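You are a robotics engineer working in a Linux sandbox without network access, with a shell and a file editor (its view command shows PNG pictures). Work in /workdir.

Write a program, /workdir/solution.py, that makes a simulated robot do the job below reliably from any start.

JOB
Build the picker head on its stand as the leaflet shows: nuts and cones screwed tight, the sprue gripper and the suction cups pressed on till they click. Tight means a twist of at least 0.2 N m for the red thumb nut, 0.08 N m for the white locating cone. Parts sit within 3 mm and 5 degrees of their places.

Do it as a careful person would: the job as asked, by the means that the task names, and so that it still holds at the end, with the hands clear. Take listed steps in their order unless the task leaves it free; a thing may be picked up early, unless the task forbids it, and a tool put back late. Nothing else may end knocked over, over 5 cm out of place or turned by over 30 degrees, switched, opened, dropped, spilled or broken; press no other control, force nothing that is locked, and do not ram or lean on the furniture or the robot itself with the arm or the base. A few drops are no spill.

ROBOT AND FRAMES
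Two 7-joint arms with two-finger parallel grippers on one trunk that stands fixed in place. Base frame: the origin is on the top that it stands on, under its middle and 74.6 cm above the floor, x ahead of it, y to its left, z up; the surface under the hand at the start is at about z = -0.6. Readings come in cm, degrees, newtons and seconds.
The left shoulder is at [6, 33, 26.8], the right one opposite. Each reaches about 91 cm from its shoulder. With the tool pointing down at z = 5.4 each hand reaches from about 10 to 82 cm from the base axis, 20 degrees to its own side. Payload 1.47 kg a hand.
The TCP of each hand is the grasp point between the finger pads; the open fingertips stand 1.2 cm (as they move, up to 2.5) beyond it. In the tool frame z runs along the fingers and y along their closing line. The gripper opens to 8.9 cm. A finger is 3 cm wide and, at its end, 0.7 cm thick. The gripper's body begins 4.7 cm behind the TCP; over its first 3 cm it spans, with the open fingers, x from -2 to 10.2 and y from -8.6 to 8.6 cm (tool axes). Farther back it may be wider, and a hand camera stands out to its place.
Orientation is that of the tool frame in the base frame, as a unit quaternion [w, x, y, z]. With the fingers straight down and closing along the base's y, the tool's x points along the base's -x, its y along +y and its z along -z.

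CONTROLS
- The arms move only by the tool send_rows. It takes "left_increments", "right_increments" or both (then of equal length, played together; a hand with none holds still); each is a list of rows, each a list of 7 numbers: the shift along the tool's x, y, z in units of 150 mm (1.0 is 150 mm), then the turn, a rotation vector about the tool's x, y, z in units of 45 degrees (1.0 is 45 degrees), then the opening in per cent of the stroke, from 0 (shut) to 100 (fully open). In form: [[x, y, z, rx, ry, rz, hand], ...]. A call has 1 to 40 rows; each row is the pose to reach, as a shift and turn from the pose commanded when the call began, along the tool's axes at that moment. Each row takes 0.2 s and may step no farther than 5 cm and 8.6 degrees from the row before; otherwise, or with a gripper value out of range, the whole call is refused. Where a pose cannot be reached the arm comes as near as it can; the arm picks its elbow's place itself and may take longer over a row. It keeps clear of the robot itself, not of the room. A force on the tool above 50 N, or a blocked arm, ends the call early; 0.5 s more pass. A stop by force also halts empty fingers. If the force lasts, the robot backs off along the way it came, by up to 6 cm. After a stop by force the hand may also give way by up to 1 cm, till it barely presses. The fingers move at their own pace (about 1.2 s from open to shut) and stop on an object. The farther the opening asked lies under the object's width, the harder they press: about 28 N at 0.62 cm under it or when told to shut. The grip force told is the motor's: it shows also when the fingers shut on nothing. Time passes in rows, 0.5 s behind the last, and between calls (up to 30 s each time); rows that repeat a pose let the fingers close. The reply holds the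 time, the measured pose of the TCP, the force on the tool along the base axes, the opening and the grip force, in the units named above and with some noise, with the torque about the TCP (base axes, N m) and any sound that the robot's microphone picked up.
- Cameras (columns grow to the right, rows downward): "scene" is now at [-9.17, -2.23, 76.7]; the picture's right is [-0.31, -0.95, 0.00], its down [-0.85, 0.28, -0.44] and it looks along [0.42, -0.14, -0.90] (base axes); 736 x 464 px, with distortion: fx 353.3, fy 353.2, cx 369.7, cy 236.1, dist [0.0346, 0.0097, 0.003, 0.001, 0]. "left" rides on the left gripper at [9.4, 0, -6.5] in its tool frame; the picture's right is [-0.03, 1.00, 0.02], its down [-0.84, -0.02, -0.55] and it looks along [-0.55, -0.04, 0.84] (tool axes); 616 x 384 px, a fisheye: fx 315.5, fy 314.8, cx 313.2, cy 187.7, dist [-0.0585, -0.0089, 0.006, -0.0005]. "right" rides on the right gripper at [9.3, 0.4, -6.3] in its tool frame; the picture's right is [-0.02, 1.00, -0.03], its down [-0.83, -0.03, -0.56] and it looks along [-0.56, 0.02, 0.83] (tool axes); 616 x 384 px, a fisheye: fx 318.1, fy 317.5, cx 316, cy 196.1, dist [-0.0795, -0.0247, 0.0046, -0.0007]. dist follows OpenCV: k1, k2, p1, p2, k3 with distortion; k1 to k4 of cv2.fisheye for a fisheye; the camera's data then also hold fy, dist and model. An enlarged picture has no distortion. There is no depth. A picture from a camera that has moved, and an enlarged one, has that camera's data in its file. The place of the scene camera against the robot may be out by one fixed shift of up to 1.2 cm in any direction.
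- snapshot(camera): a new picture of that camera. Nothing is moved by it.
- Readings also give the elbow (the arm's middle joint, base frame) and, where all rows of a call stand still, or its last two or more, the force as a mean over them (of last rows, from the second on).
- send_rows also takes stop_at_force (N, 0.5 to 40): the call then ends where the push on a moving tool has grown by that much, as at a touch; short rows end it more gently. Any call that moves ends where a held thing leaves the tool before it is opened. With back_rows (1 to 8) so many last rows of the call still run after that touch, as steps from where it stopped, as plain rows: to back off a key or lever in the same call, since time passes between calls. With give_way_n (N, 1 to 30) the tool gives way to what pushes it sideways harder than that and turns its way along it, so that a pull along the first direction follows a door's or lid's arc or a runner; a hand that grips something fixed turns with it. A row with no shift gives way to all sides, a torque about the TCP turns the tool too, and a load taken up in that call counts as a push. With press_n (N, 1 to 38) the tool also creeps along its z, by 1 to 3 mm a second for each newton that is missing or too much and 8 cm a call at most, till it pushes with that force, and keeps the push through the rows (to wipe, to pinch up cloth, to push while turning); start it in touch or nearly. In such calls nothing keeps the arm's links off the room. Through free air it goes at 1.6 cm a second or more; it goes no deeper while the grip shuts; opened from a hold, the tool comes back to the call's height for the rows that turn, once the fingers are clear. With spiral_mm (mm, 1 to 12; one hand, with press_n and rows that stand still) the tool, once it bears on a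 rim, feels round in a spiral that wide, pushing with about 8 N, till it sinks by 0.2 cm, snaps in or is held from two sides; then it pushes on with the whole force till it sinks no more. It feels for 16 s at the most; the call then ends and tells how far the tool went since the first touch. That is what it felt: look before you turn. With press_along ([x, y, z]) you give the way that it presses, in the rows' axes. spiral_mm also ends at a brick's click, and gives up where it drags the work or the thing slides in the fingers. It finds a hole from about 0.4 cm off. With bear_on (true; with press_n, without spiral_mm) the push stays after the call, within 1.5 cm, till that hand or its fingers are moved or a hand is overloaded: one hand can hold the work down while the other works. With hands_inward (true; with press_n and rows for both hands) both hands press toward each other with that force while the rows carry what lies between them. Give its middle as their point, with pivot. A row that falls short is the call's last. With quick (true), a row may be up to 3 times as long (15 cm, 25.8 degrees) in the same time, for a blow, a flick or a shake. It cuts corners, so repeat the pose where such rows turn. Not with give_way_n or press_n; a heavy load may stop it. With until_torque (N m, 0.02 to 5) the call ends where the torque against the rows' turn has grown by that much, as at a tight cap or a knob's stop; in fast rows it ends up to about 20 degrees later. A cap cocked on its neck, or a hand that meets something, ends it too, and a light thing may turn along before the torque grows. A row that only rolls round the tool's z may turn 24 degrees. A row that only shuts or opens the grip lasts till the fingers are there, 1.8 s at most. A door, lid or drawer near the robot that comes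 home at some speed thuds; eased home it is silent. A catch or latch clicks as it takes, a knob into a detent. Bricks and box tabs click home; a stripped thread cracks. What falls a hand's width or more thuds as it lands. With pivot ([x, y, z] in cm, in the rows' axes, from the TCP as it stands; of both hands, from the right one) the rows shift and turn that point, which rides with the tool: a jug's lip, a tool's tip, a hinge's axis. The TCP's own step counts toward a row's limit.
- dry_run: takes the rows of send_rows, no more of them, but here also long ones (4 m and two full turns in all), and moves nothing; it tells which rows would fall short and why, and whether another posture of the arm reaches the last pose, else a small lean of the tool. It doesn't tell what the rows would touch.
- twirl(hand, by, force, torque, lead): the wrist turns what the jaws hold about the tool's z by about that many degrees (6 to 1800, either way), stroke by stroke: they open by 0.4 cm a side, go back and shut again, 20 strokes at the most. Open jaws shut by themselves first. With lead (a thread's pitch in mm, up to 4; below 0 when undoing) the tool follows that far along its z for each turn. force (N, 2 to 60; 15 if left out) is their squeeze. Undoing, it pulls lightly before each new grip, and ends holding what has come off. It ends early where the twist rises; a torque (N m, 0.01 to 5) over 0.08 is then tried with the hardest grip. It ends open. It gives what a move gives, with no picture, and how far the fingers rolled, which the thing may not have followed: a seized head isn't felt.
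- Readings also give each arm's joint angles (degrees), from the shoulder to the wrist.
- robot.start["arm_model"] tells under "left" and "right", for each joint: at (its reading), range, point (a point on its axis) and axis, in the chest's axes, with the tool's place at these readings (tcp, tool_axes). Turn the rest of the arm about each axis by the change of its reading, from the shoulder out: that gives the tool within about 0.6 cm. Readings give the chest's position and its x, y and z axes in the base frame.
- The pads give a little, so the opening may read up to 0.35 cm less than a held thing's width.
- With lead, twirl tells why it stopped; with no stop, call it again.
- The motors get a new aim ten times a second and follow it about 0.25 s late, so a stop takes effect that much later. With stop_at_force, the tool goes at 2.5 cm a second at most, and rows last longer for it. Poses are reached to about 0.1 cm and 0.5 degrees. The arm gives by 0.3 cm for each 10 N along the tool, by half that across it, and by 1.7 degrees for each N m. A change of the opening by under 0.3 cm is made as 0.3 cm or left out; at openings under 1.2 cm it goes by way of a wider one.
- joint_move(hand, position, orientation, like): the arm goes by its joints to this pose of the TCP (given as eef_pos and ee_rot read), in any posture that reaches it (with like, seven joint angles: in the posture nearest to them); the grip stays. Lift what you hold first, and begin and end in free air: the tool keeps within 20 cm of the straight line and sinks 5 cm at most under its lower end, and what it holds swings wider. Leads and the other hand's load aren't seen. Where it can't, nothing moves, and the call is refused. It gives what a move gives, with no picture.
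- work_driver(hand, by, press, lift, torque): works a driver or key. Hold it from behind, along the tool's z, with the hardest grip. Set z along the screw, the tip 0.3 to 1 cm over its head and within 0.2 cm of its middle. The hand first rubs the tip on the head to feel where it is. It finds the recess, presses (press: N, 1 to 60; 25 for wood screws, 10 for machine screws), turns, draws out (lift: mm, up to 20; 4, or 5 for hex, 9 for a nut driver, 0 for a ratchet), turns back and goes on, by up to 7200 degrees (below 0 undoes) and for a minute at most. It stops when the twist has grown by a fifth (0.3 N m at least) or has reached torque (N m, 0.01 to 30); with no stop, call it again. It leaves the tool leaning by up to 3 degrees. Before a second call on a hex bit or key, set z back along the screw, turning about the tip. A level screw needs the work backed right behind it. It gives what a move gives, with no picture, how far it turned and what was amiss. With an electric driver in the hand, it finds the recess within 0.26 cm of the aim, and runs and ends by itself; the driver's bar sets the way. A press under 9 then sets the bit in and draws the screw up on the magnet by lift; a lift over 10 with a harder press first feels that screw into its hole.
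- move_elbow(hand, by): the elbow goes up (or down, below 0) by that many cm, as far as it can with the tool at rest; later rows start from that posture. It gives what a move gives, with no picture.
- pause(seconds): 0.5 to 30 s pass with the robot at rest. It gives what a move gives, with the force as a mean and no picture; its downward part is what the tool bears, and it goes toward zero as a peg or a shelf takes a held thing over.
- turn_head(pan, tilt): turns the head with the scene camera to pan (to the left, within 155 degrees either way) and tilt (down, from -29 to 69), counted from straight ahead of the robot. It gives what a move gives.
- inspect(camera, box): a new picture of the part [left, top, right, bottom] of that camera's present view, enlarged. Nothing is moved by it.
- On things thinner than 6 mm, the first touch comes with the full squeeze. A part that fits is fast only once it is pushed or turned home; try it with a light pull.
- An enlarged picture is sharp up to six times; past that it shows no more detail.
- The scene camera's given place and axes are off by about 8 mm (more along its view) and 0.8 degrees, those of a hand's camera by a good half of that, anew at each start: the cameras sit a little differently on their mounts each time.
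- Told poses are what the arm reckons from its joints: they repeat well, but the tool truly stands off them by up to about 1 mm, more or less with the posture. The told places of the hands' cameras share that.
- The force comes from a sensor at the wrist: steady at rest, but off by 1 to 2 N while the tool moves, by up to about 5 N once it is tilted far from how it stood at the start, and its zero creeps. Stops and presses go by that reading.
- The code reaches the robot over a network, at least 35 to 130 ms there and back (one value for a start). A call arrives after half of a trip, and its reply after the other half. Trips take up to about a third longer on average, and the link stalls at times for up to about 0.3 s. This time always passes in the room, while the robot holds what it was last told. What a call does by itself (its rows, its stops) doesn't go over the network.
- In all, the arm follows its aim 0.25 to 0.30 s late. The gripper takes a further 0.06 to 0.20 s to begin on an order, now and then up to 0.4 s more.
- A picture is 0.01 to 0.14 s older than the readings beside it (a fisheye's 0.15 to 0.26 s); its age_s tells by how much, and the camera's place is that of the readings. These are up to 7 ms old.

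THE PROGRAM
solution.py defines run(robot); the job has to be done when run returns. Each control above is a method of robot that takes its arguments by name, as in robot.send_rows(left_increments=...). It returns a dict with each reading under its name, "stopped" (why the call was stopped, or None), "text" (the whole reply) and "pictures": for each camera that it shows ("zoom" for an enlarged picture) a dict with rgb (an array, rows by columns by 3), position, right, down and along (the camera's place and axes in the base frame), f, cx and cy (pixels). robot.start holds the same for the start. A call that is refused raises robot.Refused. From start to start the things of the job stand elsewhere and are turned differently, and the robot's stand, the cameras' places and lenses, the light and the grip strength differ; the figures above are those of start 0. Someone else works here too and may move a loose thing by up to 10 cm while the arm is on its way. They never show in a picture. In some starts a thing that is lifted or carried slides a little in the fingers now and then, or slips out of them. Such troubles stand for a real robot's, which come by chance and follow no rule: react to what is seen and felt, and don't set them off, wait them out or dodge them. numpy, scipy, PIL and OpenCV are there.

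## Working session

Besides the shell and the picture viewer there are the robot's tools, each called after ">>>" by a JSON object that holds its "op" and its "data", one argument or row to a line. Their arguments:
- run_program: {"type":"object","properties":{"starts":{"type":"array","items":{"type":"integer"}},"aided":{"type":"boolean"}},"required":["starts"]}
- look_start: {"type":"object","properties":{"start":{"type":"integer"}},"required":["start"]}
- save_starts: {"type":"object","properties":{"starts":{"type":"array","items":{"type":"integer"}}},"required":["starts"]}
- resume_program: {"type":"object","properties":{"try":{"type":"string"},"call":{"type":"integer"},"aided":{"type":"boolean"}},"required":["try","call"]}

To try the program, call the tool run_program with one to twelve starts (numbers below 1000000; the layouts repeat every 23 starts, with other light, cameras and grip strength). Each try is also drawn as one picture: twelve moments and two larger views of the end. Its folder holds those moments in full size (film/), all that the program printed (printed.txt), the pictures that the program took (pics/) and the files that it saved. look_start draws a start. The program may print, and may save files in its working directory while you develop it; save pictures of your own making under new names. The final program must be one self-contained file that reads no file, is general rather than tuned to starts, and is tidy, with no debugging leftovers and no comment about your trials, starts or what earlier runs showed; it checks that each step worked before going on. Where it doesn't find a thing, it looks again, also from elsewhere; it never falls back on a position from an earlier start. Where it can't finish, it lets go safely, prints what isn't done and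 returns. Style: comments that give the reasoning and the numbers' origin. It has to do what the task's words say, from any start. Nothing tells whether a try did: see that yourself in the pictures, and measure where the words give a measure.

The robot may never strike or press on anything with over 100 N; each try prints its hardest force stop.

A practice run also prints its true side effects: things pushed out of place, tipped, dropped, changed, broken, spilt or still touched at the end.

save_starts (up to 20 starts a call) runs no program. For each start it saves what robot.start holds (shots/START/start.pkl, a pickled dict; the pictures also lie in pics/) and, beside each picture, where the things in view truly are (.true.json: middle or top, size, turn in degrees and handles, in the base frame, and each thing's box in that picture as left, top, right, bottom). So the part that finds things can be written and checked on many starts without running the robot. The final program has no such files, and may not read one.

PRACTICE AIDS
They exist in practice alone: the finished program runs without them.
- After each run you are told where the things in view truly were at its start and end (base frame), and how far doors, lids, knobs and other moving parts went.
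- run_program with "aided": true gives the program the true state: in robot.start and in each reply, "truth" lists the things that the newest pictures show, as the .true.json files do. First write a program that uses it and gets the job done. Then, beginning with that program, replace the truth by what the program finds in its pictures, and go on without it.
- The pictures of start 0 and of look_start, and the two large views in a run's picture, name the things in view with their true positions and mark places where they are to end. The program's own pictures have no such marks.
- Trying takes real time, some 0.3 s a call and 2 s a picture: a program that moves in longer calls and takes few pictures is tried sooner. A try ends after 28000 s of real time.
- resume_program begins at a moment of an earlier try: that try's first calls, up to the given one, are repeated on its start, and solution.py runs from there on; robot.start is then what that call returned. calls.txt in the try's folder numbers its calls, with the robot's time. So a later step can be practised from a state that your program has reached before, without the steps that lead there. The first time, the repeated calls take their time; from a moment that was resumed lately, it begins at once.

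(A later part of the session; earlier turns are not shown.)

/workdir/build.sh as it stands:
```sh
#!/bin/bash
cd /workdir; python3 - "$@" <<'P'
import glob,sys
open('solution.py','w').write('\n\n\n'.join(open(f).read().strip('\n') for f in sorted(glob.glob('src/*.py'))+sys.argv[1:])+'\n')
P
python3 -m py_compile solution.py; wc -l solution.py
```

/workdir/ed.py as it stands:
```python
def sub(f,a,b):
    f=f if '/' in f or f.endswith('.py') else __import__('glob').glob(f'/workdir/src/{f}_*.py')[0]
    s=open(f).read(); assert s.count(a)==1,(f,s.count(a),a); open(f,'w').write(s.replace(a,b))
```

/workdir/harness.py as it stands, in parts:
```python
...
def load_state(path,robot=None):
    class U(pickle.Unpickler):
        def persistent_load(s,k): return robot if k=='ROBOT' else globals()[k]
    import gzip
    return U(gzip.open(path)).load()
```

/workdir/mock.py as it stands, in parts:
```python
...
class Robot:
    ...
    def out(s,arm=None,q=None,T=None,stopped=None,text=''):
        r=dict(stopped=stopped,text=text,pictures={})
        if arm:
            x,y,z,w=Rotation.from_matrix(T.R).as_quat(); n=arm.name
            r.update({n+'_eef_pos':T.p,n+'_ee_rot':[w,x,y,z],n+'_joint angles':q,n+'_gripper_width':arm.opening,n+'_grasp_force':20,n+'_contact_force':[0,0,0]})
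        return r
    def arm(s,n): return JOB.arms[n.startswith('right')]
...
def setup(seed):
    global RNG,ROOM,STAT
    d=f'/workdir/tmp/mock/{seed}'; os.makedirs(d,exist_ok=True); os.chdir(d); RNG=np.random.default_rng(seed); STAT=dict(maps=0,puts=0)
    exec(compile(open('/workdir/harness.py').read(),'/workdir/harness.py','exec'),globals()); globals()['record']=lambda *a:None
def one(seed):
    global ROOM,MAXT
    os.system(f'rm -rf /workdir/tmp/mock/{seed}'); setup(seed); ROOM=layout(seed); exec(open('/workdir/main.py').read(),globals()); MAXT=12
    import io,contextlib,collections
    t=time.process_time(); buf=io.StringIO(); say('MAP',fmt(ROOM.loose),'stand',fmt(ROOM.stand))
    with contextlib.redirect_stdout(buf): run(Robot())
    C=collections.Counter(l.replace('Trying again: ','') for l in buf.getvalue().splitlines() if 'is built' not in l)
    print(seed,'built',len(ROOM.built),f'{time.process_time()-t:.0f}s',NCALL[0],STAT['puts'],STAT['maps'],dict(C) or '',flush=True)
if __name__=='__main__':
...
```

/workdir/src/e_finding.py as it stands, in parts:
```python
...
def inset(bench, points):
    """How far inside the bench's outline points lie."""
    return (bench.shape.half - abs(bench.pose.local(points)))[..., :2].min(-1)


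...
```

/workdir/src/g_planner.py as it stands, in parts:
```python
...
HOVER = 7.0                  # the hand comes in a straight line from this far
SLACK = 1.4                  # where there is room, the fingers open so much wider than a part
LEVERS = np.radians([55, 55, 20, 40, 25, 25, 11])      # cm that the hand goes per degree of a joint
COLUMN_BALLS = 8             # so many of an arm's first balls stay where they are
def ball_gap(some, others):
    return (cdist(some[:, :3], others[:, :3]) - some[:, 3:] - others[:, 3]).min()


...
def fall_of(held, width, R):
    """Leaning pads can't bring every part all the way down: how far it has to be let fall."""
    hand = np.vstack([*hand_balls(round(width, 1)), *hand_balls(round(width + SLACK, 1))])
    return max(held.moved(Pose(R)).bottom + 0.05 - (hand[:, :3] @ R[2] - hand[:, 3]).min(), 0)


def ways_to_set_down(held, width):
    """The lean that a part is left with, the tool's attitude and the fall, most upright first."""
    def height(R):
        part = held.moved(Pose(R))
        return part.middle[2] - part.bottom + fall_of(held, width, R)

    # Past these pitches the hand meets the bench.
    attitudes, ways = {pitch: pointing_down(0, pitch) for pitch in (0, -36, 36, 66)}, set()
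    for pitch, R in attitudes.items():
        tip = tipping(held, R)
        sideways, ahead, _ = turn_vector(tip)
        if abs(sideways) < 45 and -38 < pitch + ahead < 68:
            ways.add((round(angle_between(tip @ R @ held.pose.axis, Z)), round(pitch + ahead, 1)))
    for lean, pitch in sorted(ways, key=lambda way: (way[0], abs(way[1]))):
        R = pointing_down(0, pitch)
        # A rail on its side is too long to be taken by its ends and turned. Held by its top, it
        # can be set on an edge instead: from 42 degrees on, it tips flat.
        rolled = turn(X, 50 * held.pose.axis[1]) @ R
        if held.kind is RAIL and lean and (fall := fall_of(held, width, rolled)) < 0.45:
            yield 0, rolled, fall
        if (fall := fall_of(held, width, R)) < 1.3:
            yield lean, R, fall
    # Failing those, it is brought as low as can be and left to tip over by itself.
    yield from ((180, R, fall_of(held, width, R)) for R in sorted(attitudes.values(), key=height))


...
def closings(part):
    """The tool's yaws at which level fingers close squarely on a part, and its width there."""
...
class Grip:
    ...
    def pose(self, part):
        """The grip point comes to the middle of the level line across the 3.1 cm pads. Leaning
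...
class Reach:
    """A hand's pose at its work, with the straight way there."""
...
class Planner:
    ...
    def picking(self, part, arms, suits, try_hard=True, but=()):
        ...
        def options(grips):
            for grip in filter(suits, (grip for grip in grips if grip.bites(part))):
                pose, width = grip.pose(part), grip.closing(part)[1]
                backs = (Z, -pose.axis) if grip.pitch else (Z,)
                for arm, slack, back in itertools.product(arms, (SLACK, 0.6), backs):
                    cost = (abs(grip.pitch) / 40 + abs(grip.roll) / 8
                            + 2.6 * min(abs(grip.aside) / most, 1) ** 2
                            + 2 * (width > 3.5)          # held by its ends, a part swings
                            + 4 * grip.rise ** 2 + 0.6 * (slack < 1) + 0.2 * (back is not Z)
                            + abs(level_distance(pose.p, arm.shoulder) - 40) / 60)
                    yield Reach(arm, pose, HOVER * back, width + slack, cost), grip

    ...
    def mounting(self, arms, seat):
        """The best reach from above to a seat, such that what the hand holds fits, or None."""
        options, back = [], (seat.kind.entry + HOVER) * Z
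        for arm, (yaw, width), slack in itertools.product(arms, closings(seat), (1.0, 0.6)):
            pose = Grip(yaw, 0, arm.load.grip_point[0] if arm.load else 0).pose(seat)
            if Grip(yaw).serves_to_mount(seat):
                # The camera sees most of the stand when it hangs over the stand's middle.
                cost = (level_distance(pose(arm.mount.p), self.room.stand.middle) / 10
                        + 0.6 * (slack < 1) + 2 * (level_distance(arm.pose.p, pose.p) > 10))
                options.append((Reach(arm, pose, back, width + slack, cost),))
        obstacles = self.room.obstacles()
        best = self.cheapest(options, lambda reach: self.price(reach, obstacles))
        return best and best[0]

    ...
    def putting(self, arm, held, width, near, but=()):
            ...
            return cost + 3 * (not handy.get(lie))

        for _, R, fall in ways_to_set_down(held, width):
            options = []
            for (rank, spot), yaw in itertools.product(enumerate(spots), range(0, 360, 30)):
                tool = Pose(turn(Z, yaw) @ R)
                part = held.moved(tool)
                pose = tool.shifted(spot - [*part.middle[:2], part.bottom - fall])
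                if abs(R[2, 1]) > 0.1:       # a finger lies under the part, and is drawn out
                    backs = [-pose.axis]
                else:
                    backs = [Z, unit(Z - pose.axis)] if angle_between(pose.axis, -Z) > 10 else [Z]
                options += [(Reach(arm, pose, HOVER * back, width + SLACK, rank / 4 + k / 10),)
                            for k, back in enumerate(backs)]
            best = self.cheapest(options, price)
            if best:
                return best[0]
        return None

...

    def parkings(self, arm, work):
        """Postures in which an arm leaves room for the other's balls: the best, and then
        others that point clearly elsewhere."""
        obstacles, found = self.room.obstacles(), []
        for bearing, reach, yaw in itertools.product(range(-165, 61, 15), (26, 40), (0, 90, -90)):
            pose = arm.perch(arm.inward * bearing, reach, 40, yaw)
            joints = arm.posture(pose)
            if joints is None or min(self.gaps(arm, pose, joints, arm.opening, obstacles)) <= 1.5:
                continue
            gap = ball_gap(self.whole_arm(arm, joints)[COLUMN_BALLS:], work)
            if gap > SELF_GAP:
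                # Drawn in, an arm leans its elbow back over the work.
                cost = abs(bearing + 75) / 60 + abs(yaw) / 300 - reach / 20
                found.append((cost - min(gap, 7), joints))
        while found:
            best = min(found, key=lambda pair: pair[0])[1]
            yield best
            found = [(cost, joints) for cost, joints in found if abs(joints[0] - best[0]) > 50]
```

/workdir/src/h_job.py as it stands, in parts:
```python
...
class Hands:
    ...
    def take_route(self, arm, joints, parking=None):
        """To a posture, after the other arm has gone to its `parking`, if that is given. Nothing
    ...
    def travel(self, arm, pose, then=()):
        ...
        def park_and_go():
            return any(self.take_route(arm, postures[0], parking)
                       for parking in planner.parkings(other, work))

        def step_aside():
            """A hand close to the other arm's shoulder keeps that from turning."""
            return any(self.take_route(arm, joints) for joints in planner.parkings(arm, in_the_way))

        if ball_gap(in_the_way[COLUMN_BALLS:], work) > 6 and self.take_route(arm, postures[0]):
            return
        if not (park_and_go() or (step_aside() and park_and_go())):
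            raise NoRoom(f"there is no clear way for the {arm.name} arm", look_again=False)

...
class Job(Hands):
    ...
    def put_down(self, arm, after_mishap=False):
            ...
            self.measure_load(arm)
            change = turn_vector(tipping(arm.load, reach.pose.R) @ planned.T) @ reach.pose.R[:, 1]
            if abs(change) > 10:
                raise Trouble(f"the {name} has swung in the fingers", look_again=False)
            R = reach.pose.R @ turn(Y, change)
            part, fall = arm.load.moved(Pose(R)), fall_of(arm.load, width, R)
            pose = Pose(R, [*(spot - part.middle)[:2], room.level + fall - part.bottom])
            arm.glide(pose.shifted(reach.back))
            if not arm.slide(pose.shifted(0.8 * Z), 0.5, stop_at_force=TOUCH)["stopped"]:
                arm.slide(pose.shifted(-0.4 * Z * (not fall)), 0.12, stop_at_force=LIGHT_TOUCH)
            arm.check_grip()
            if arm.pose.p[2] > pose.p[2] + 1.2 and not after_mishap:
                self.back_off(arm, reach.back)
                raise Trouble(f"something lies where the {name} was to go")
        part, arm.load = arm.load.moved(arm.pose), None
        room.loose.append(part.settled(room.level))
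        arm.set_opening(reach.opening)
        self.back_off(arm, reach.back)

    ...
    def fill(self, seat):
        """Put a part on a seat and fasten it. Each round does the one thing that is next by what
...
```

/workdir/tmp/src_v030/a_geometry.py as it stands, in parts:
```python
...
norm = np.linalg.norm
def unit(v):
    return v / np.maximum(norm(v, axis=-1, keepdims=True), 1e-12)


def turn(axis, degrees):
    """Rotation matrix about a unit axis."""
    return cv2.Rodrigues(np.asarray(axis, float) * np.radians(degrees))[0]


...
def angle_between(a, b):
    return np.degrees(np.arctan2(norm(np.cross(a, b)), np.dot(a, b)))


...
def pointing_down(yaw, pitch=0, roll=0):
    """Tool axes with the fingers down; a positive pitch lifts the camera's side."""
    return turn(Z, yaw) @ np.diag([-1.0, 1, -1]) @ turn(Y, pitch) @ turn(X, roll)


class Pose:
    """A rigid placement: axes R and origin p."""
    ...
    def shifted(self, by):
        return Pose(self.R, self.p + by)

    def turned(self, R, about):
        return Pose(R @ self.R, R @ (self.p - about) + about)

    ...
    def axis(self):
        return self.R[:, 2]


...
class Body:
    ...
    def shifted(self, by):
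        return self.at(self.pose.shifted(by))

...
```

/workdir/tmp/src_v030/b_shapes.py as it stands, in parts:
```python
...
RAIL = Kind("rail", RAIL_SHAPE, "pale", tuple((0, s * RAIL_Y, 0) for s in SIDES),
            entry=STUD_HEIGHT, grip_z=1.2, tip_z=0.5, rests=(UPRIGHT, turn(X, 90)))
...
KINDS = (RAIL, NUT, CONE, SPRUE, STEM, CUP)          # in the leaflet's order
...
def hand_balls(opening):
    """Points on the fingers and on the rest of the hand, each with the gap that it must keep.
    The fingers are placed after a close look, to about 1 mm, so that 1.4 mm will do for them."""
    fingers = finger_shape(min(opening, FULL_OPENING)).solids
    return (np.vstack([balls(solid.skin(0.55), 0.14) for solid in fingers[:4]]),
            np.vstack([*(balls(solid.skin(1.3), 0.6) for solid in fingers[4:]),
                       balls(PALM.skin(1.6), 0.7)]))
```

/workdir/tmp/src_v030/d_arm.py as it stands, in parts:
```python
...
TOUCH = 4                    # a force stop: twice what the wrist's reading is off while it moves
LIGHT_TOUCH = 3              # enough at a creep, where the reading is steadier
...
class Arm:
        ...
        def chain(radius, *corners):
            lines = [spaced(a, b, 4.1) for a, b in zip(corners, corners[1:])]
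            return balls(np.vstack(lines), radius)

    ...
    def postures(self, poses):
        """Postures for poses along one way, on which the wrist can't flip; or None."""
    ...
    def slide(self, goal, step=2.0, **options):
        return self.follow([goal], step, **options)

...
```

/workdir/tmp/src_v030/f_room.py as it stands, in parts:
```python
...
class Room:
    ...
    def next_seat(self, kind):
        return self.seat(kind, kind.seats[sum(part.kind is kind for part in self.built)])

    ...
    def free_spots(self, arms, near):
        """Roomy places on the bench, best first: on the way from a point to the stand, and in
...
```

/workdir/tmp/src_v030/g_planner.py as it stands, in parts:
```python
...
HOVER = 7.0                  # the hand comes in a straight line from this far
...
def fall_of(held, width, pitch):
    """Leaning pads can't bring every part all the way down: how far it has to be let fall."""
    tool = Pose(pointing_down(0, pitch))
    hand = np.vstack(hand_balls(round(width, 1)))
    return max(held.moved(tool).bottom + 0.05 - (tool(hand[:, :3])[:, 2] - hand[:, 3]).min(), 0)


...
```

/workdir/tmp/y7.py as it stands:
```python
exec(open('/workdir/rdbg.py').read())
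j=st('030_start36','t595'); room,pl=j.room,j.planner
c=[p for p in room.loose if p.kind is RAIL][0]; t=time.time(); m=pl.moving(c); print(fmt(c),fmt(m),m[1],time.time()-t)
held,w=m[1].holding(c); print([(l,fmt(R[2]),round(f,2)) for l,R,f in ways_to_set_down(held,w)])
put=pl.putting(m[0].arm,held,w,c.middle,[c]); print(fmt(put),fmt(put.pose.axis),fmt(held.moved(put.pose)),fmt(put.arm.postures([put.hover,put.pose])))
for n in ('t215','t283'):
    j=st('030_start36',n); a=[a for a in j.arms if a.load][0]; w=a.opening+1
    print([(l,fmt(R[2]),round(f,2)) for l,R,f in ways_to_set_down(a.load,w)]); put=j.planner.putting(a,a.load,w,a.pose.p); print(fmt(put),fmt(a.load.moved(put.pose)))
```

```bash
cd /workdir && PYTHONPATH=. python3 - <<'EOF'
from ed import sub
sub('g','''SLACK = 1.4                  # where there is room, the fingers open so much wider than a part
''','''SLACK = 1.4                  # the fingers open so much wider than a part,
LEAST_SLACK = 0.6            # or so much where there is little room
''')
sub('g','''    hand = np.vstack([*hand_balls(round(width, 1)), *hand_balls(round(width + SLACK, 1))])
''','''    hand = np.vstack(hand_balls(round(width, 1)))
''')
sub('g','''        # A rail on its side is too long to be taken by its ends and turned. Held by its top, it
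        # can be set on an edge instead: from 42 degrees on, it tips flat.
        rolled = turn(X, 50 * held.pose.axis[1]) @ R
        if held.kind is RAIL and lean and (fall := fall_of(held, width, rolled)) < 0.45:
            yield 0, rolled, fall
''','''        if held.kind is RAIL and lean:
            # A rail on its side is too long to be taken by its ends and turned. Held by its top,
            # it can be set on an edge instead: from 42 degrees on, it tips flat.
            rolled = turn(X, 50 * held.pose.axis[1]) @ R
            if (fall := fall_of(held, width + LEAST_SLACK, rolled)) < NO_FALL:
                yield 0, rolled, fall
''')
sub('g','''LEVERS = np''','''NO_FALL = 0.15               # up to this, the fingers' margin lets a part touch down before them
LEVERS = np''')
sub('g','(arms, (SLACK, 0.6), backs)','(arms, (SLACK, LEAST_SLACK), backs)')
sub('g','closings(seat), (1.0, 0.6)):','closings(seat), (1.0, LEAST_SLACK)):')
sub('g','''                if abs(R[2, 1]) > 0.1:       # a finger lies under the part, and is drawn out
                    backs = [-pose.axis]
                else:
                    backs = [Z, unit(Z - pose.axis)] if angle_between(pose.axis, -Z) > 10 else [Z]
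                options += [(Reach(arm, pose, HOVER * back, width + SLACK, rank / 4 + k / 10),)
''','''                slack, backs = SLACK, [Z]
                if abs(R[2, 1]) > 0.1:       # a finger lies under the part, close to the bench
                    slack, backs = LEAST_SLACK, [-pose.axis]
                elif angle_between(pose.axis, -Z) > 10:
                    backs.append(unit(Z - pose.axis))
                options += [(Reach(arm, pose, HOVER * back, width + slack, rank / 4 + k / 10),)
''')
sub('h','''            if not arm.slide(pose.shifted(0.8 * Z), 0.5, stop_at_force=TOUCH)["stopped"]:
                arm.slide(pose.shifted(-0.4 * Z * (not fall)), 0.12, stop_at_force=LIGHT_TOUCH)
''','''            lowest = pose.shifted(-0.4 * Z) if fall < NO_FALL else pose
            if not arm.slide(pose.shifted(0.8 * Z), 0.5, stop_at_force=TOUCH)["stopped"]:
                arm.slide(lowest, 0.12, stop_at_force=LIGHT_TOUCH)
''')
EOF
awk 'length>100{print FILENAME": "FNR}' src/*.py; python3 tmp/y7.py | head -3; sed -n 219,227p runs/031_start36/log.txt | cut -c1-200; ./build.sh harness.py main.py res.py
```

```text
rail@[22.58 3.33 0.72]/90 (R[22.58 3.33 3.58]y180p0o3.5c7.8 G(-180,0,0.0)) Grip(yaw=np.float64(-180.00596130316399), pitch=0, aside=np.float64(0.0), rise=1.4, roll=0) 1.1003427505493164
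[(0, '[0.00 0.77 -0.64]', 0), (90, '[0.00 0.00 -1.00]', 0), (180, '[0.00 0.00 -1.00]', 0), (180, '[-0.59 0.00 -0.81]', 0), (180, '[0.59 0.00 -0.81]', 0), (180, '[0.91 0.00 -0.41]', 0)]
R[23.25 11.35 2.94]y90p0o2.7c0.3 [-0.77 0.00 -0.64] rail@[21.06 11.35 1.10]/40 ([47 43 0 88 34 89 124] [52 42 0 98 38 79 121])
    ~ fit_held rail@[27.92 2.09 5.94]/40 moved [0.01 -0.00 0.00] [-0.10 -0.16 -0.02] share 0.97
   . 105 1409.6 rows R 1 [26.86 0.20 7.69] F [-0.5, 0.9, -1.7] w 2.09 28.0
   . 106 1413.0 rows R 14 {'stop_at_force': 4} [29.56 4.85 4.03] F [-0.5, 0.5, -1.8] w 2.09 28.1
   . 107 1415.0 rows R 7 {'stop_at_force': 3} [29.58 4.91 3.16] F [-0.3, 0.7, -1.9] w 2.09 28.0
   . 108 1416.2 rows R 1 [29.54 4.88 3.16] F [-0.5, 0.6, 0.2] w 3.46 0.0
   . 109 1417.4 rows R 3 [28.82 3.41 4.52] F [-0.4, 0.9, 0.2] w 3.46 0.0
   . 110 1418.6 rows R 3 [26.87 0.18 7.72] F [-0.3, 0.7, 0.1] w 3.46 0.0
 < move_aside  = True
< direct rail@[23.37 -16.44 5.18]/0 (rail@[30.62 6.80 0.61]/0) = (rail@[30.62 6.80 0.61]/0 L[30.62 6.80 2.62]y150p0o3.7c0.1 G(-210,0,0.0))
2788 solution.py
```

>>> {"op": "resume_program", "data": {
  "try": "030_start36",
  "call": 595
}}

```text
start 36: the program ran to its end; ended at 1493 s after 153 calls; force stops 0; side effects: none; picture: runs/032_start36/film.png
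truly, at the start (base frame, cm): aluminium rail middle [13.7, 1.3, 0.5], turned -94.0 degrees; aluminium rail middle [28.3, 2.1, 0.5], turned 147.0 degrees; brass cup stem middle [43.1, -15.7, 1.9], turned 12.0 degrees; brass cup stem middle [32.0, -29.3, 1.9], turned -101.0 degrees; brass cup stem middle [27.1, -46.5, 1.9], turned -35.0 degrees; brass cup stem middle [43.5, -42.3, 1.9], turned 153.0 degrees; red thumb nut middle [34.6, -26.0, 0.3], turned -156.0 degrees; white locating cone middle [24.3, -28.1, 0.5], turned 127.0 degrees; red thumb nut middle [21.0, -8.6, 0.3], turned -72.0 degrees; white locating cone middle [32.8, -5.7, 0.5], turned 145.0 degrees; blue suction cup middle [38.5, 13.3, 0.8], turned 135.0 degrees; blue suction cup middle [12.2, -21.3, 0.8], turned 158.0 degrees; blue suction cup middle [29.4, -34.8, 0.8], turned -27.0 degrees; blue suction cup middle [43.9, -10.9, 0.8], turned -84.0 degrees; sprue gripper middle [42.1, -4.5, 0.5], turned 92.0 degrees; stem rack middle [37.8, -46.8, 1.0], turned -48.0 degrees
truly, at the end (base frame, cm): aluminium rail middle [23.3, -16.4, 5.1], turned 86.0 degrees; aluminium rail middle [33.3, -17.0, 5.1], turned 87.0 degrees; brass cup stem middle [43.1, -15.7, 1.9], turned 12.0 degrees; brass cup stem middle [32.0, -29.3, 1.9], turned -101.0 degrees; brass cup stem middle [27.1, -46.5, 1.9], turned -35.0 degrees; brass cup stem middle [43.5, -42.3, 1.9], turned 153.0 degrees; red thumb nut middle [42.4, 6.0, 0.3], turned 113.0 degrees; white locating cone middle [27.5, 16.8, 2.9], turned 89.0 degrees; red thumb nut middle [21.0, -8.6, 0.3], turned -72.0 degrees; white locating cone middle [32.8, -5.7, 0.5], turned 145.0 degrees; blue suction cup middle [38.5, 13.3, 0.8], turned 135.0 degrees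; blue suction cup middle [12.2, -21.3, 0.8], turned 158.0 degrees; blue suction cup middle [29.4, -34.8, 0.8], turned -27.0 degrees; blue suction cup middle [43.9, -10.9, 0.8], turned -84.0 degrees; sprue gripper middle [42.1, -4.5, 0.5], turned 92.0 degrees
Trying again: the rail is not where it was.
Trying again: the rail needs another grip.
Trying again: the rail left the fingers.
built
```

```bash
cd /workdir && grep -n "" runs/032_start36/log.txt | grep "FILL\|TROUBLE\|> pick\|fit_held\|< locate\|MAP\|> put_down\|STOP\|> insert" | cut -c1-150; grep -n -A8 "fit_held.*/4[01] " runs/032_start36/log.txt | cut -c1-200
```

```text
1:=== FILL 1 rail@[23.37 -16.44 5.18]/0 call 0
9:  > pick rail@[22.58 3.33 0.72]/90 R[22.58 3.33 3.58]y180p0o3.5c7.8 G(-180,0,0.0)
25:   ! locate TROUBLE the rail is not where it was
77: MAP (rail@[6.56 -5.58 0.62]/0 gripper@[42.24 -4.41 0.61]/90 cone@[32.87 -5.63 0.62]/90 cone@[27.61 16.72 3.00]/0 stem@[31.93 -29.27 2.02]/0 stem@[
87:  > pick rail@[6.56 -5.58 0.62]/0 L[10.54 -1.15 2.57]y48p52o3.7c5.1 G(48,52,5.18)
100:   < locate  = rail@[6.69 -5.46 0.72]/90
101:  ! pick TROUBLE the rail needs another grip
107:  > pick rail@[6.69 -5.46 0.72]/90 R[2.68 -9.91 2.57]y-132p52o3.5c5.1 G(-132,52,5.18)
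125:   < locate  = rail@[6.52 -5.54 0.72]/90
132:  > put_down R
144:    . 71 1351.8 joint_move R [16.40 -71.56 40.08] F [-0.3, 0.6, 0.3] w 1.06 0.1 [-77 -14 2 103 1 91 -1] STOP: stopped (right hand): the held thing
148:   ! approach TROUBLE the rail left the fingers
218: MAP (rail@[10.22 -63.81 0.61]/0 gripper@[42.13 -4.44 0.61]/90 cone@[32.91 -5.63 0.61]/90 cone@[27.57 16.80 3.00]/0 stem@[31.94 -29.23 2.02]/0 ste
220:> pick rail@[10.22 -63.81 0.61]/0 R[11.10 -65.85 2.62]y113p0o3.7c0.5 G(-247,0,-2.22)
235: < locate  = rail@[10.17 -63.66 0.62]/0
242:> insert R rail@[23.37 -16.44 5.18]/0
252:  ~ fit_held rail@[23.40 -16.44 11.75]/0 moved [-0.00 0.00 0.01] [-0.02 0.01 0.21] share 0.98
258: . 140 1470.7 rows R 24 {'stop_at_force': 4} [23.45 -14.22 7.21] F [0.0, 0.8, -1.7] w 2.28 26.4 STOP: stopped in row 24 (right hand): the force on
```

```bash
cd /workdir && sed -n 126,148p runs/032_start36/log.txt | cut -c1-220; cat > tmp/z2.py <<'EOF'
import re,glob,sys,numpy as np
H=[];D=[]
for f in sorted(sum((glob.glob(f'/workdir/runs/{r}_start*/log.txt') for r in sys.argv[1:]),[])):
    top=0;t0=None
    for n,l in enumerate(open(f)):
        m=re.search(r'\. (\d+) ([\d.]+) (?:cpu\d+ )?(joint_move|rows) ([LR]).*?\[([-\d. ]+)\] F .*? w ([\d.]+) ([\d.]+)',l)
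        if not m: continue
        z=float(m[5].split()[2]); held=float(m[7])>3 and float(m[6])>.5
        if held:
            top=max(top,z); arm=m[4]; t0=t0 or float(m[2]); t1=float(m[2])
        elif top and m[4]==arm:
            H.append(top); D.append(t1-t0)
            if top>24: print(f[14:-8],n,top,round(t1-t0))
            top=0;t0=None
print(len(H),np.percentile(H,[10,50,90,97]),np.percentile(D,[10,50,90,97]))
EOF
python3 tmp/z2.py 024 030
```

```text
   . 60 1321.1 rows R 1 [-1.13 -14.10 6.89] F [-0.4, 0.6, 0.3] w 3.5 0.0
   . 61 1324.5 rows R 14 {'stop_at_force': 4} [2.49 -9.96 2.57] F [-0.5, 0.6, 0.5] w 3.5 0.1
   . 62 1325.9 rows R 1 [2.50 -9.96 2.57] F [-0.3, 0.3, 0.6] w 2.09 26.9
   . 63 1326.9 rows R 2 [2.50 -9.96 2.57] F [-0.2, 0.4, 0.3] w 2.09 26.7
   . 64 1328.3 rows R 4 [1.37 -11.26 3.88] F [-0.5, 0.6, -2.2] w 2.09 27.2
   . 65 1329.5 rows R 3 [-1.15 -14.19 6.87] F [-0.3, 0.9, -1.8] w 2.09 27.8
  > put_down R
   > approach R[28.45 3.33 2.57]y0p52o3.5c1.2
    < route R = None
    < route R = None
    < route R = None
    < route R = None
    < route R = ([63 -42 0 161 -19 55 51] [-75 -14 -0 103 0 91 -0])
    . 66 1342.1 cpu11 joint_move R [8.19 -9.31 11.25] F [-0.2, 0.6, -1.8] w 2.09 27.4 [110 -30 2 168 -37 59 104]
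    . 67 1344.0 joint_move R [23.71 -9.84 19.71] F [-0.5, 0.5, -2.0] w 2.09 27.0 [61 -43 2 161 -17 55 50]
    . 68 1345.4 joint_move R [36.37 -21.68 25.38] F [-0.5, 0.9, -2.0] w 2.09 27.0 [26 -35 3 146 -12 64 37]
    . 69 1347.7 joint_move R [40.57 -39.90 30.51] F [-0.4, 0.8, -1.7] w 2.09 27.4 [-7 -28 1 132 -9 72 25]
    . 70 1349.9 joint_move R [33.63 -58.83 35.45] F [-0.2, 0.5, -1.9] w 2.09 27.1 [-40 -21 -0 117 -5 82 12]
    . 71 1351.8 joint_move R [16.40 -71.56 40.08] F [-0.3, 0.6, 0.3] w 1.06 0.1 [-77 -14 2 103 1 91 -1] STOP: stopped (right hand): the held thing left the tool ['heard: thud']
    . 72 1353.6 rows R 2 [16.33 -71.65 40.04] F [-0.4, 0.8, 0.5] w 1.06 0.0
    . 73 1354.6 rows R 2 [16.33 -71.66 40.05] F [-0.4, 0.8, 0.3] w 1.06 0.2
    . 74 1355.6 rows R 2 [16.33 -71.66 40.05] F [-0.4, 0.8, 0.4] w 1.06 0.1
   ! approach TROUBLE the rail left the fingers
024_start55 1122 40.03 52
024_start71 1765 35.78 25
030_start36 628 39.95 217
030_start36 790 39.92 48
030_start37 380 26.0 30
030_start37 1252 40.01 52
030_start37 1319 42.4 39
030_start38 1589 24.39 32
030_start39 1590 42.02 57
030_start40 1162 39.99 58
030_start42 1072 25.73 28
030_start42 1208 25.49 39
030_start42 1372 40.0 45
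030_start43 1186 40.01 52
030_start44 1127 26.77 32
030_start44 1211 32.17 30
030_start45 1163 24.56 26
030_start45 1244 24.09 26
030_start45 1482 26.91 28
030_start73 880 28.35 30
030_start73 1545 27.75 65
030_start73 1716 29.69 25
551 [ 9.59  17.37  18.78  25.865] [15.8 20.2 30.3 38.3]
```

```bash
cd /workdir; for x in 030_start37:1252 030_start39:1590 030_start40:1162 030_start42:1372 030_start43:1186 024_start55:1122 030_start42:1072 030_start44:1211; do r=${x%:*}; n=${x#*:}; echo "## $x"; sed -n "$((n-62)),${n}p" runs/$r/log.txt | grep "route\|> approach\|> insert\|> put_down" | tail -12 | awk '/> insert|> put_down/{p=1} {if(p)print prev; prev=$0} END{print prev}' | cut -c1-200; done
```

```text
## 030_start37:1252
  < route R = ([-75 -14 -0 103 0 91 0])
> insert L stem@[20.43 -34.13 5.10]/0
 > approach L[20.48 -34.05 7.91]y-120p0o2.6c4.4
  < route L = ([82 19 0 113 0 63 14] [70 27 2 91 -1 62 -18] [78 50 0 52 -0 78 138])
  < route R = None
  < route L = ([61 25 0 94 0 61 -120] [-75 -14 -0 103 0 91 0])
  < route L = ([78 -28 0 157 0 51 -90] [78 50 0 52 -0 78 138])
  < route R = ([30 -14 0 103 0 91 -0])
## 030_start39:1590

> insert L cup@[24.74 -21.24 8.03]/0
 > approach L[24.93 -20.92 9.88]y-120p0o3.4c2.5
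  < route L = ([54 21 0 86 -1 96 144] [71 22 0 97 0 61 131])
  < route R = None
  < route L = ([71 22 0 97 0 61 131])
  < route R = None
  < route L = None
  < route L = ([75 -28 3 157 2 51 89] [-75 -20 -0 105 -0 95 -0] [-75 -14 -0 103 -0 91 0])
  < route L = ([71 22 0 97 0 61 131])
  < route R = ([-120 -20 -0 105 -0 95 -0] [-120 -14 -0 103 -0 91 0])
## 030_start40:1162
  < route R = ([45 -14 0 103 -0 91 0])
> insert L stem@[34.23 -7.77 5.99]/0
 > approach L[34.23 -7.78 8.81]y60p0o2.6c4.0
  < route L = None
  < route L = ([55 8 0 116 0 57 -65])
  < route R = None
  < route L = ([55 8 0 116 0 57 -65])
  < route R = None
  < route L = ([80 -28 0 157 -0 51 90] [55 -28 -0 157 0 51 -95] [-75 -14 -0 103 0 91 0])
  < route L = ([39 -11 0 153 33 53 -134] [55 8 0 116 0 57 -65])
  < route R = ([-45 -14 -0 103 -0 91 0])
## 030_start42:1372
  < route R = ([-75 -14 -0 103 0 91 -0])
> insert L cup@[22.04 -31.89 8.70]/0
 > approach L[21.84 -32.22 10.47]y-120p0o3.7c2.4
  < route L = None
  < route L = ([12 -1 49 137 1 44 -0] [-75 -14 -0 103 -0 91 0])
  < route L = ([32 -1 28 137 0 44 0] [76 45 0 59 -0 76 136])
  < route R = ([30 -14 0 103 0 91 -0])
## 030_start43:1186

> insert L stem@[32.94 -26.26 5.84]/0
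 > approach L[32.93 -26.27 8.65]y45p0o2.6c4.2
  < route L = None
  < route L = ([27 29 0 70 37 112 -62] [66 39 0 69 0 71 -69])
  < route R = None
  < route L = ([78 45 0 61 0 74 78] [66 39 0 69 0 71 -69])
  < route R = None
  < route L = ([70 -29 -1 148 -18 50 41] [57 -26 3 155 -26 74 79] [36 -32 2 138 4 88 75] [-75 -14 -0 103 0 91 0])
  < route L = ([66 -28 0 157 0 51 -69] [66 39 0 69 0 71 -69])
  < route R = ([-45 -14 -0 103 0 91 0])
## 024_start55:1122
  < route R = ([-165 -14 -0 103 -0 91 0])
> insert L stem@[28.83 -28.54 6.04]/0
 > approach L[29.17 -28.73 8.88]y-30p0o2.7c2.3
  < route L = ([69 41 0 65 0 73 -141])
  < route R = None
  < route L = ([51 34 -0 70 11 82 -144] [69 41 0 65 0 73 -141])
  < route R = None
  < route L = ([60 41 -0 30 21 89 7] [64 27 -0 63 -6 64 -143] [69 41 0 65 0 73 -141])
  < route R = None
  < route L = ([51 -4 -0 131 0 53 -9] [-75 -14 -0 103 0 91 0])
  < route L = ([51 -4 -0 131 0 53 -9] [69 41 0 65 0 73 -141])
  < route R = ([0 -14 0 103 -0 91 0])
## 030_start42:1072
  < route R = ([-27 -39 -0 170 0 49 -12])
> insert R stem@[22.04 -31.89 5.97]/0
 > approach R[21.99 -31.93 8.81]y-135p0o2.7c9.3
  < route R = ([31 -31 -18 152 170 -58 156])
## 030_start44:1211
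  < route L = ([74 -20 0 105 0 95 90] [-75 -14 -0 103 -0 91 0])
> insert R stem@[31.57 -10.32 5.43]/0
 > approach R[31.57 -10.31 8.25]y90p0o2.6c4.4
  < route R = ([10 -48 -21 159 168 -44 135] [42 -21 0 147 0 54 132])
```

```bash
cd /workdir && grep -c lay_bys src/g_planner.py; PYTHONPATH=. python3 - <<'EOF'
from ed import sub
sub('h','''        def step_aside():
            """A hand close to the other arm's shoulder keeps that from turning."""
            return any(self.take_route(arm, joints) for joints in planner.parkings(arm, in_the_way))

        if ball_gap(in_the_way[COLUMN_BALLS:], work) > 6 and self.take_route(arm, postures[0]):
            return
        if not (park_and_go() or (step_aside() and park_and_go())):
''','''        def step_aside_first():
            """A hand close to the other arm's shoulder keeps that from turning."""
            places = itertools.chain(planner.lay_bys(arm), planner.parkings(arm, in_the_way))
            return any(self.take_route(arm, joints) and park_and_go() for joints in places)

        if ball_gap(in_the_way[COLUMN_BALLS:], work) > 6 and self.take_route(arm, postures[0]):
            return
        if not (park_and_go() or step_aside_first()):
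''')
sub('g','''    def parkings(self, arm, work):
''','''    def lay_bys(self, arm):
        """Postures in which a loaded arm can wait: low over roomy spots, where a slip is no harm."""
        for spot in self.room.free_spots(self.arms, arm.pose.p)[::4] if arm.load else ():
            poses = [Pose(pointing_down(yaw), spot + 13 * Z) for yaw in range(0, 360, 45)]
            if postures := [joints for joints in map(arm.posture, poses) if joints is not None]:
                yield min(postures, key=lambda joints: norm(joints - arm.joints))

    def parkings(self, arm, work):
''')
sub('g','''        """Postures in which a loaded arm can wait: low over roomy spots, where a slip is no harm."""''','''        """Postures for a loaded arm to wait in: low over roomy spots, where a slip is harmless."""''')
sub('mock.py','''            x,y,z,w=Rotation.from_matrix(T.R).as_quat(); n=arm.name
''','''            x,y,z,w=Rotation.from_matrix(T.R).as_quat(); n=arm.name
            if arm.load: STAT['top']=max(STAT.get('top',0),round(T.p[2])); STAT['inset']=min(STAT.get('inset',99),round(float(inset(ROOM.bench,T.p[None])[0])))
''')
sub('mock.py',"STAT['puts'],STAT['maps'],dict(C)","STAT,dict(C)")
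EOF
awk 'length>100{print FILENAME": "FNR}' src/*.py
cat > tmp/z3.py <<'EOF'
"""z3.py RUN:fN ... : mock one fill from a real state"""
__name__='x'
import sys; A=sys.argv[1:]; sys.argv[1:]=[]
exec(open('/workdir/mock.py').read())
import os
for spec in A:
    if os.fork(): os.wait(); continue
    r,f=spec.split(':'); setup(97); exec(open('/workdir/main.py').read())
    JOB=load_state(f'/workdir/runs/{r}/{f}.gz',Robot()); ROOM=JOB.room
    kind=[k for k in KINDS for _ in k.seats][len(ROOM.built)]; t=time.time(); JOB.fill(ROOM.next_seat(kind)); print(spec,STAT,NCALL,round(time.time()-t))
    os.system("grep 'route\|> insert\|> put_down' /workdir/tmp/mock/97/log.txt | awk '/> insert|> put_down/{p=1} p' | cut -c1-150"); sys.stdout.flush(); os._exit(0)
EOF
for x in 030_start37:1252 030_start37:1319 030_start39:1590 030_start40:1162 030_start42:1372 030_start43:1186; do r=${x%:*}; n=${x#*:}; echo -n "$r:f$(head -$n runs/$r/log.txt | grep FILL | tail -1 | cut -d' ' -f3) "; done; cat mdbg.py
```

```text
0
030_start37:f8 030_start37:f9 030_start39:f12 030_start40:f9 030_start42:f12 030_start43:f9 __name__='__main__'
import sys; ARGS=sys.argv[1:]; sys.argv[1:]=[]
exec(open('/workdir/mock.py').read()); setup(99); os.chdir('/workdir')
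exec(open('/workdir/dbg.py').read())
def ms(seed,name): return load_state(f'/workdir/tmp/mock/{seed}/{name}.gz',Robot())
def plan(j,poses=(),S=8,half=30,c=None):
    """top view"""
    c=j.room.stand.middle if c is None else np.array(c); im=np.full((2*half*S,2*half*S,3),255,np.uint8); px=lambda p:(int((half-(p[1]-c[1]))*S),int((half-(p[0]-c[0]))*S))
    for b in j.room.bodies():
        col={RAIL:(150,150,150),NUT:(0,0,255),CONE:(0,160,0),SPRUE:(0,120,200),STEM:(0,200,220),CUP:(255,0,0)}.get(getattr(b,'kind',0),(60,60,60))
        for s in b.shape.solids:
            P=b.point(s.skin(.5))
            if P[:,2].min()<50: cv2.polylines(im,[cv2.convexHull(np.array([px(p) for p in P]))],1,col,1,cv2.LINE_AA)
    for T,o in poses:
        for g in j.planner.hand(T,o):
            for p in g: cv2.circle(im,px(p),0,(255,0,255),-1)
    return im
```

```bash
cd /workdir && wc -l src/*.py && ls
```

```text
   351 src/a_geometry.py
   189 src/b_shapes.py
   261 src/c_vision.py
   272 src/d_arm.py
   315 src/e_finding.py
   150 src/f_room.py
   492 src/g_planner.py
   624 src/h_job.py
  2654 total
__pycache__
base0.py
build.sh
cases.py
dbg.py
dev.py
ed.py
harness.py
kin0.py
lg.py
main.py
mdbg.py
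meas.py
meas1.py
meas2.py
mkres.py
mkset.py
mock.py
mont.py
pics
rdbg.py
replay.py
res.py
rp.py
runs
shots
solution.py
src
start0
t1.py
tmp
tr.py
x1.py
x10.py
x11.py
x2.py
x7.py
x8.py
x9.py
xlib.py
```

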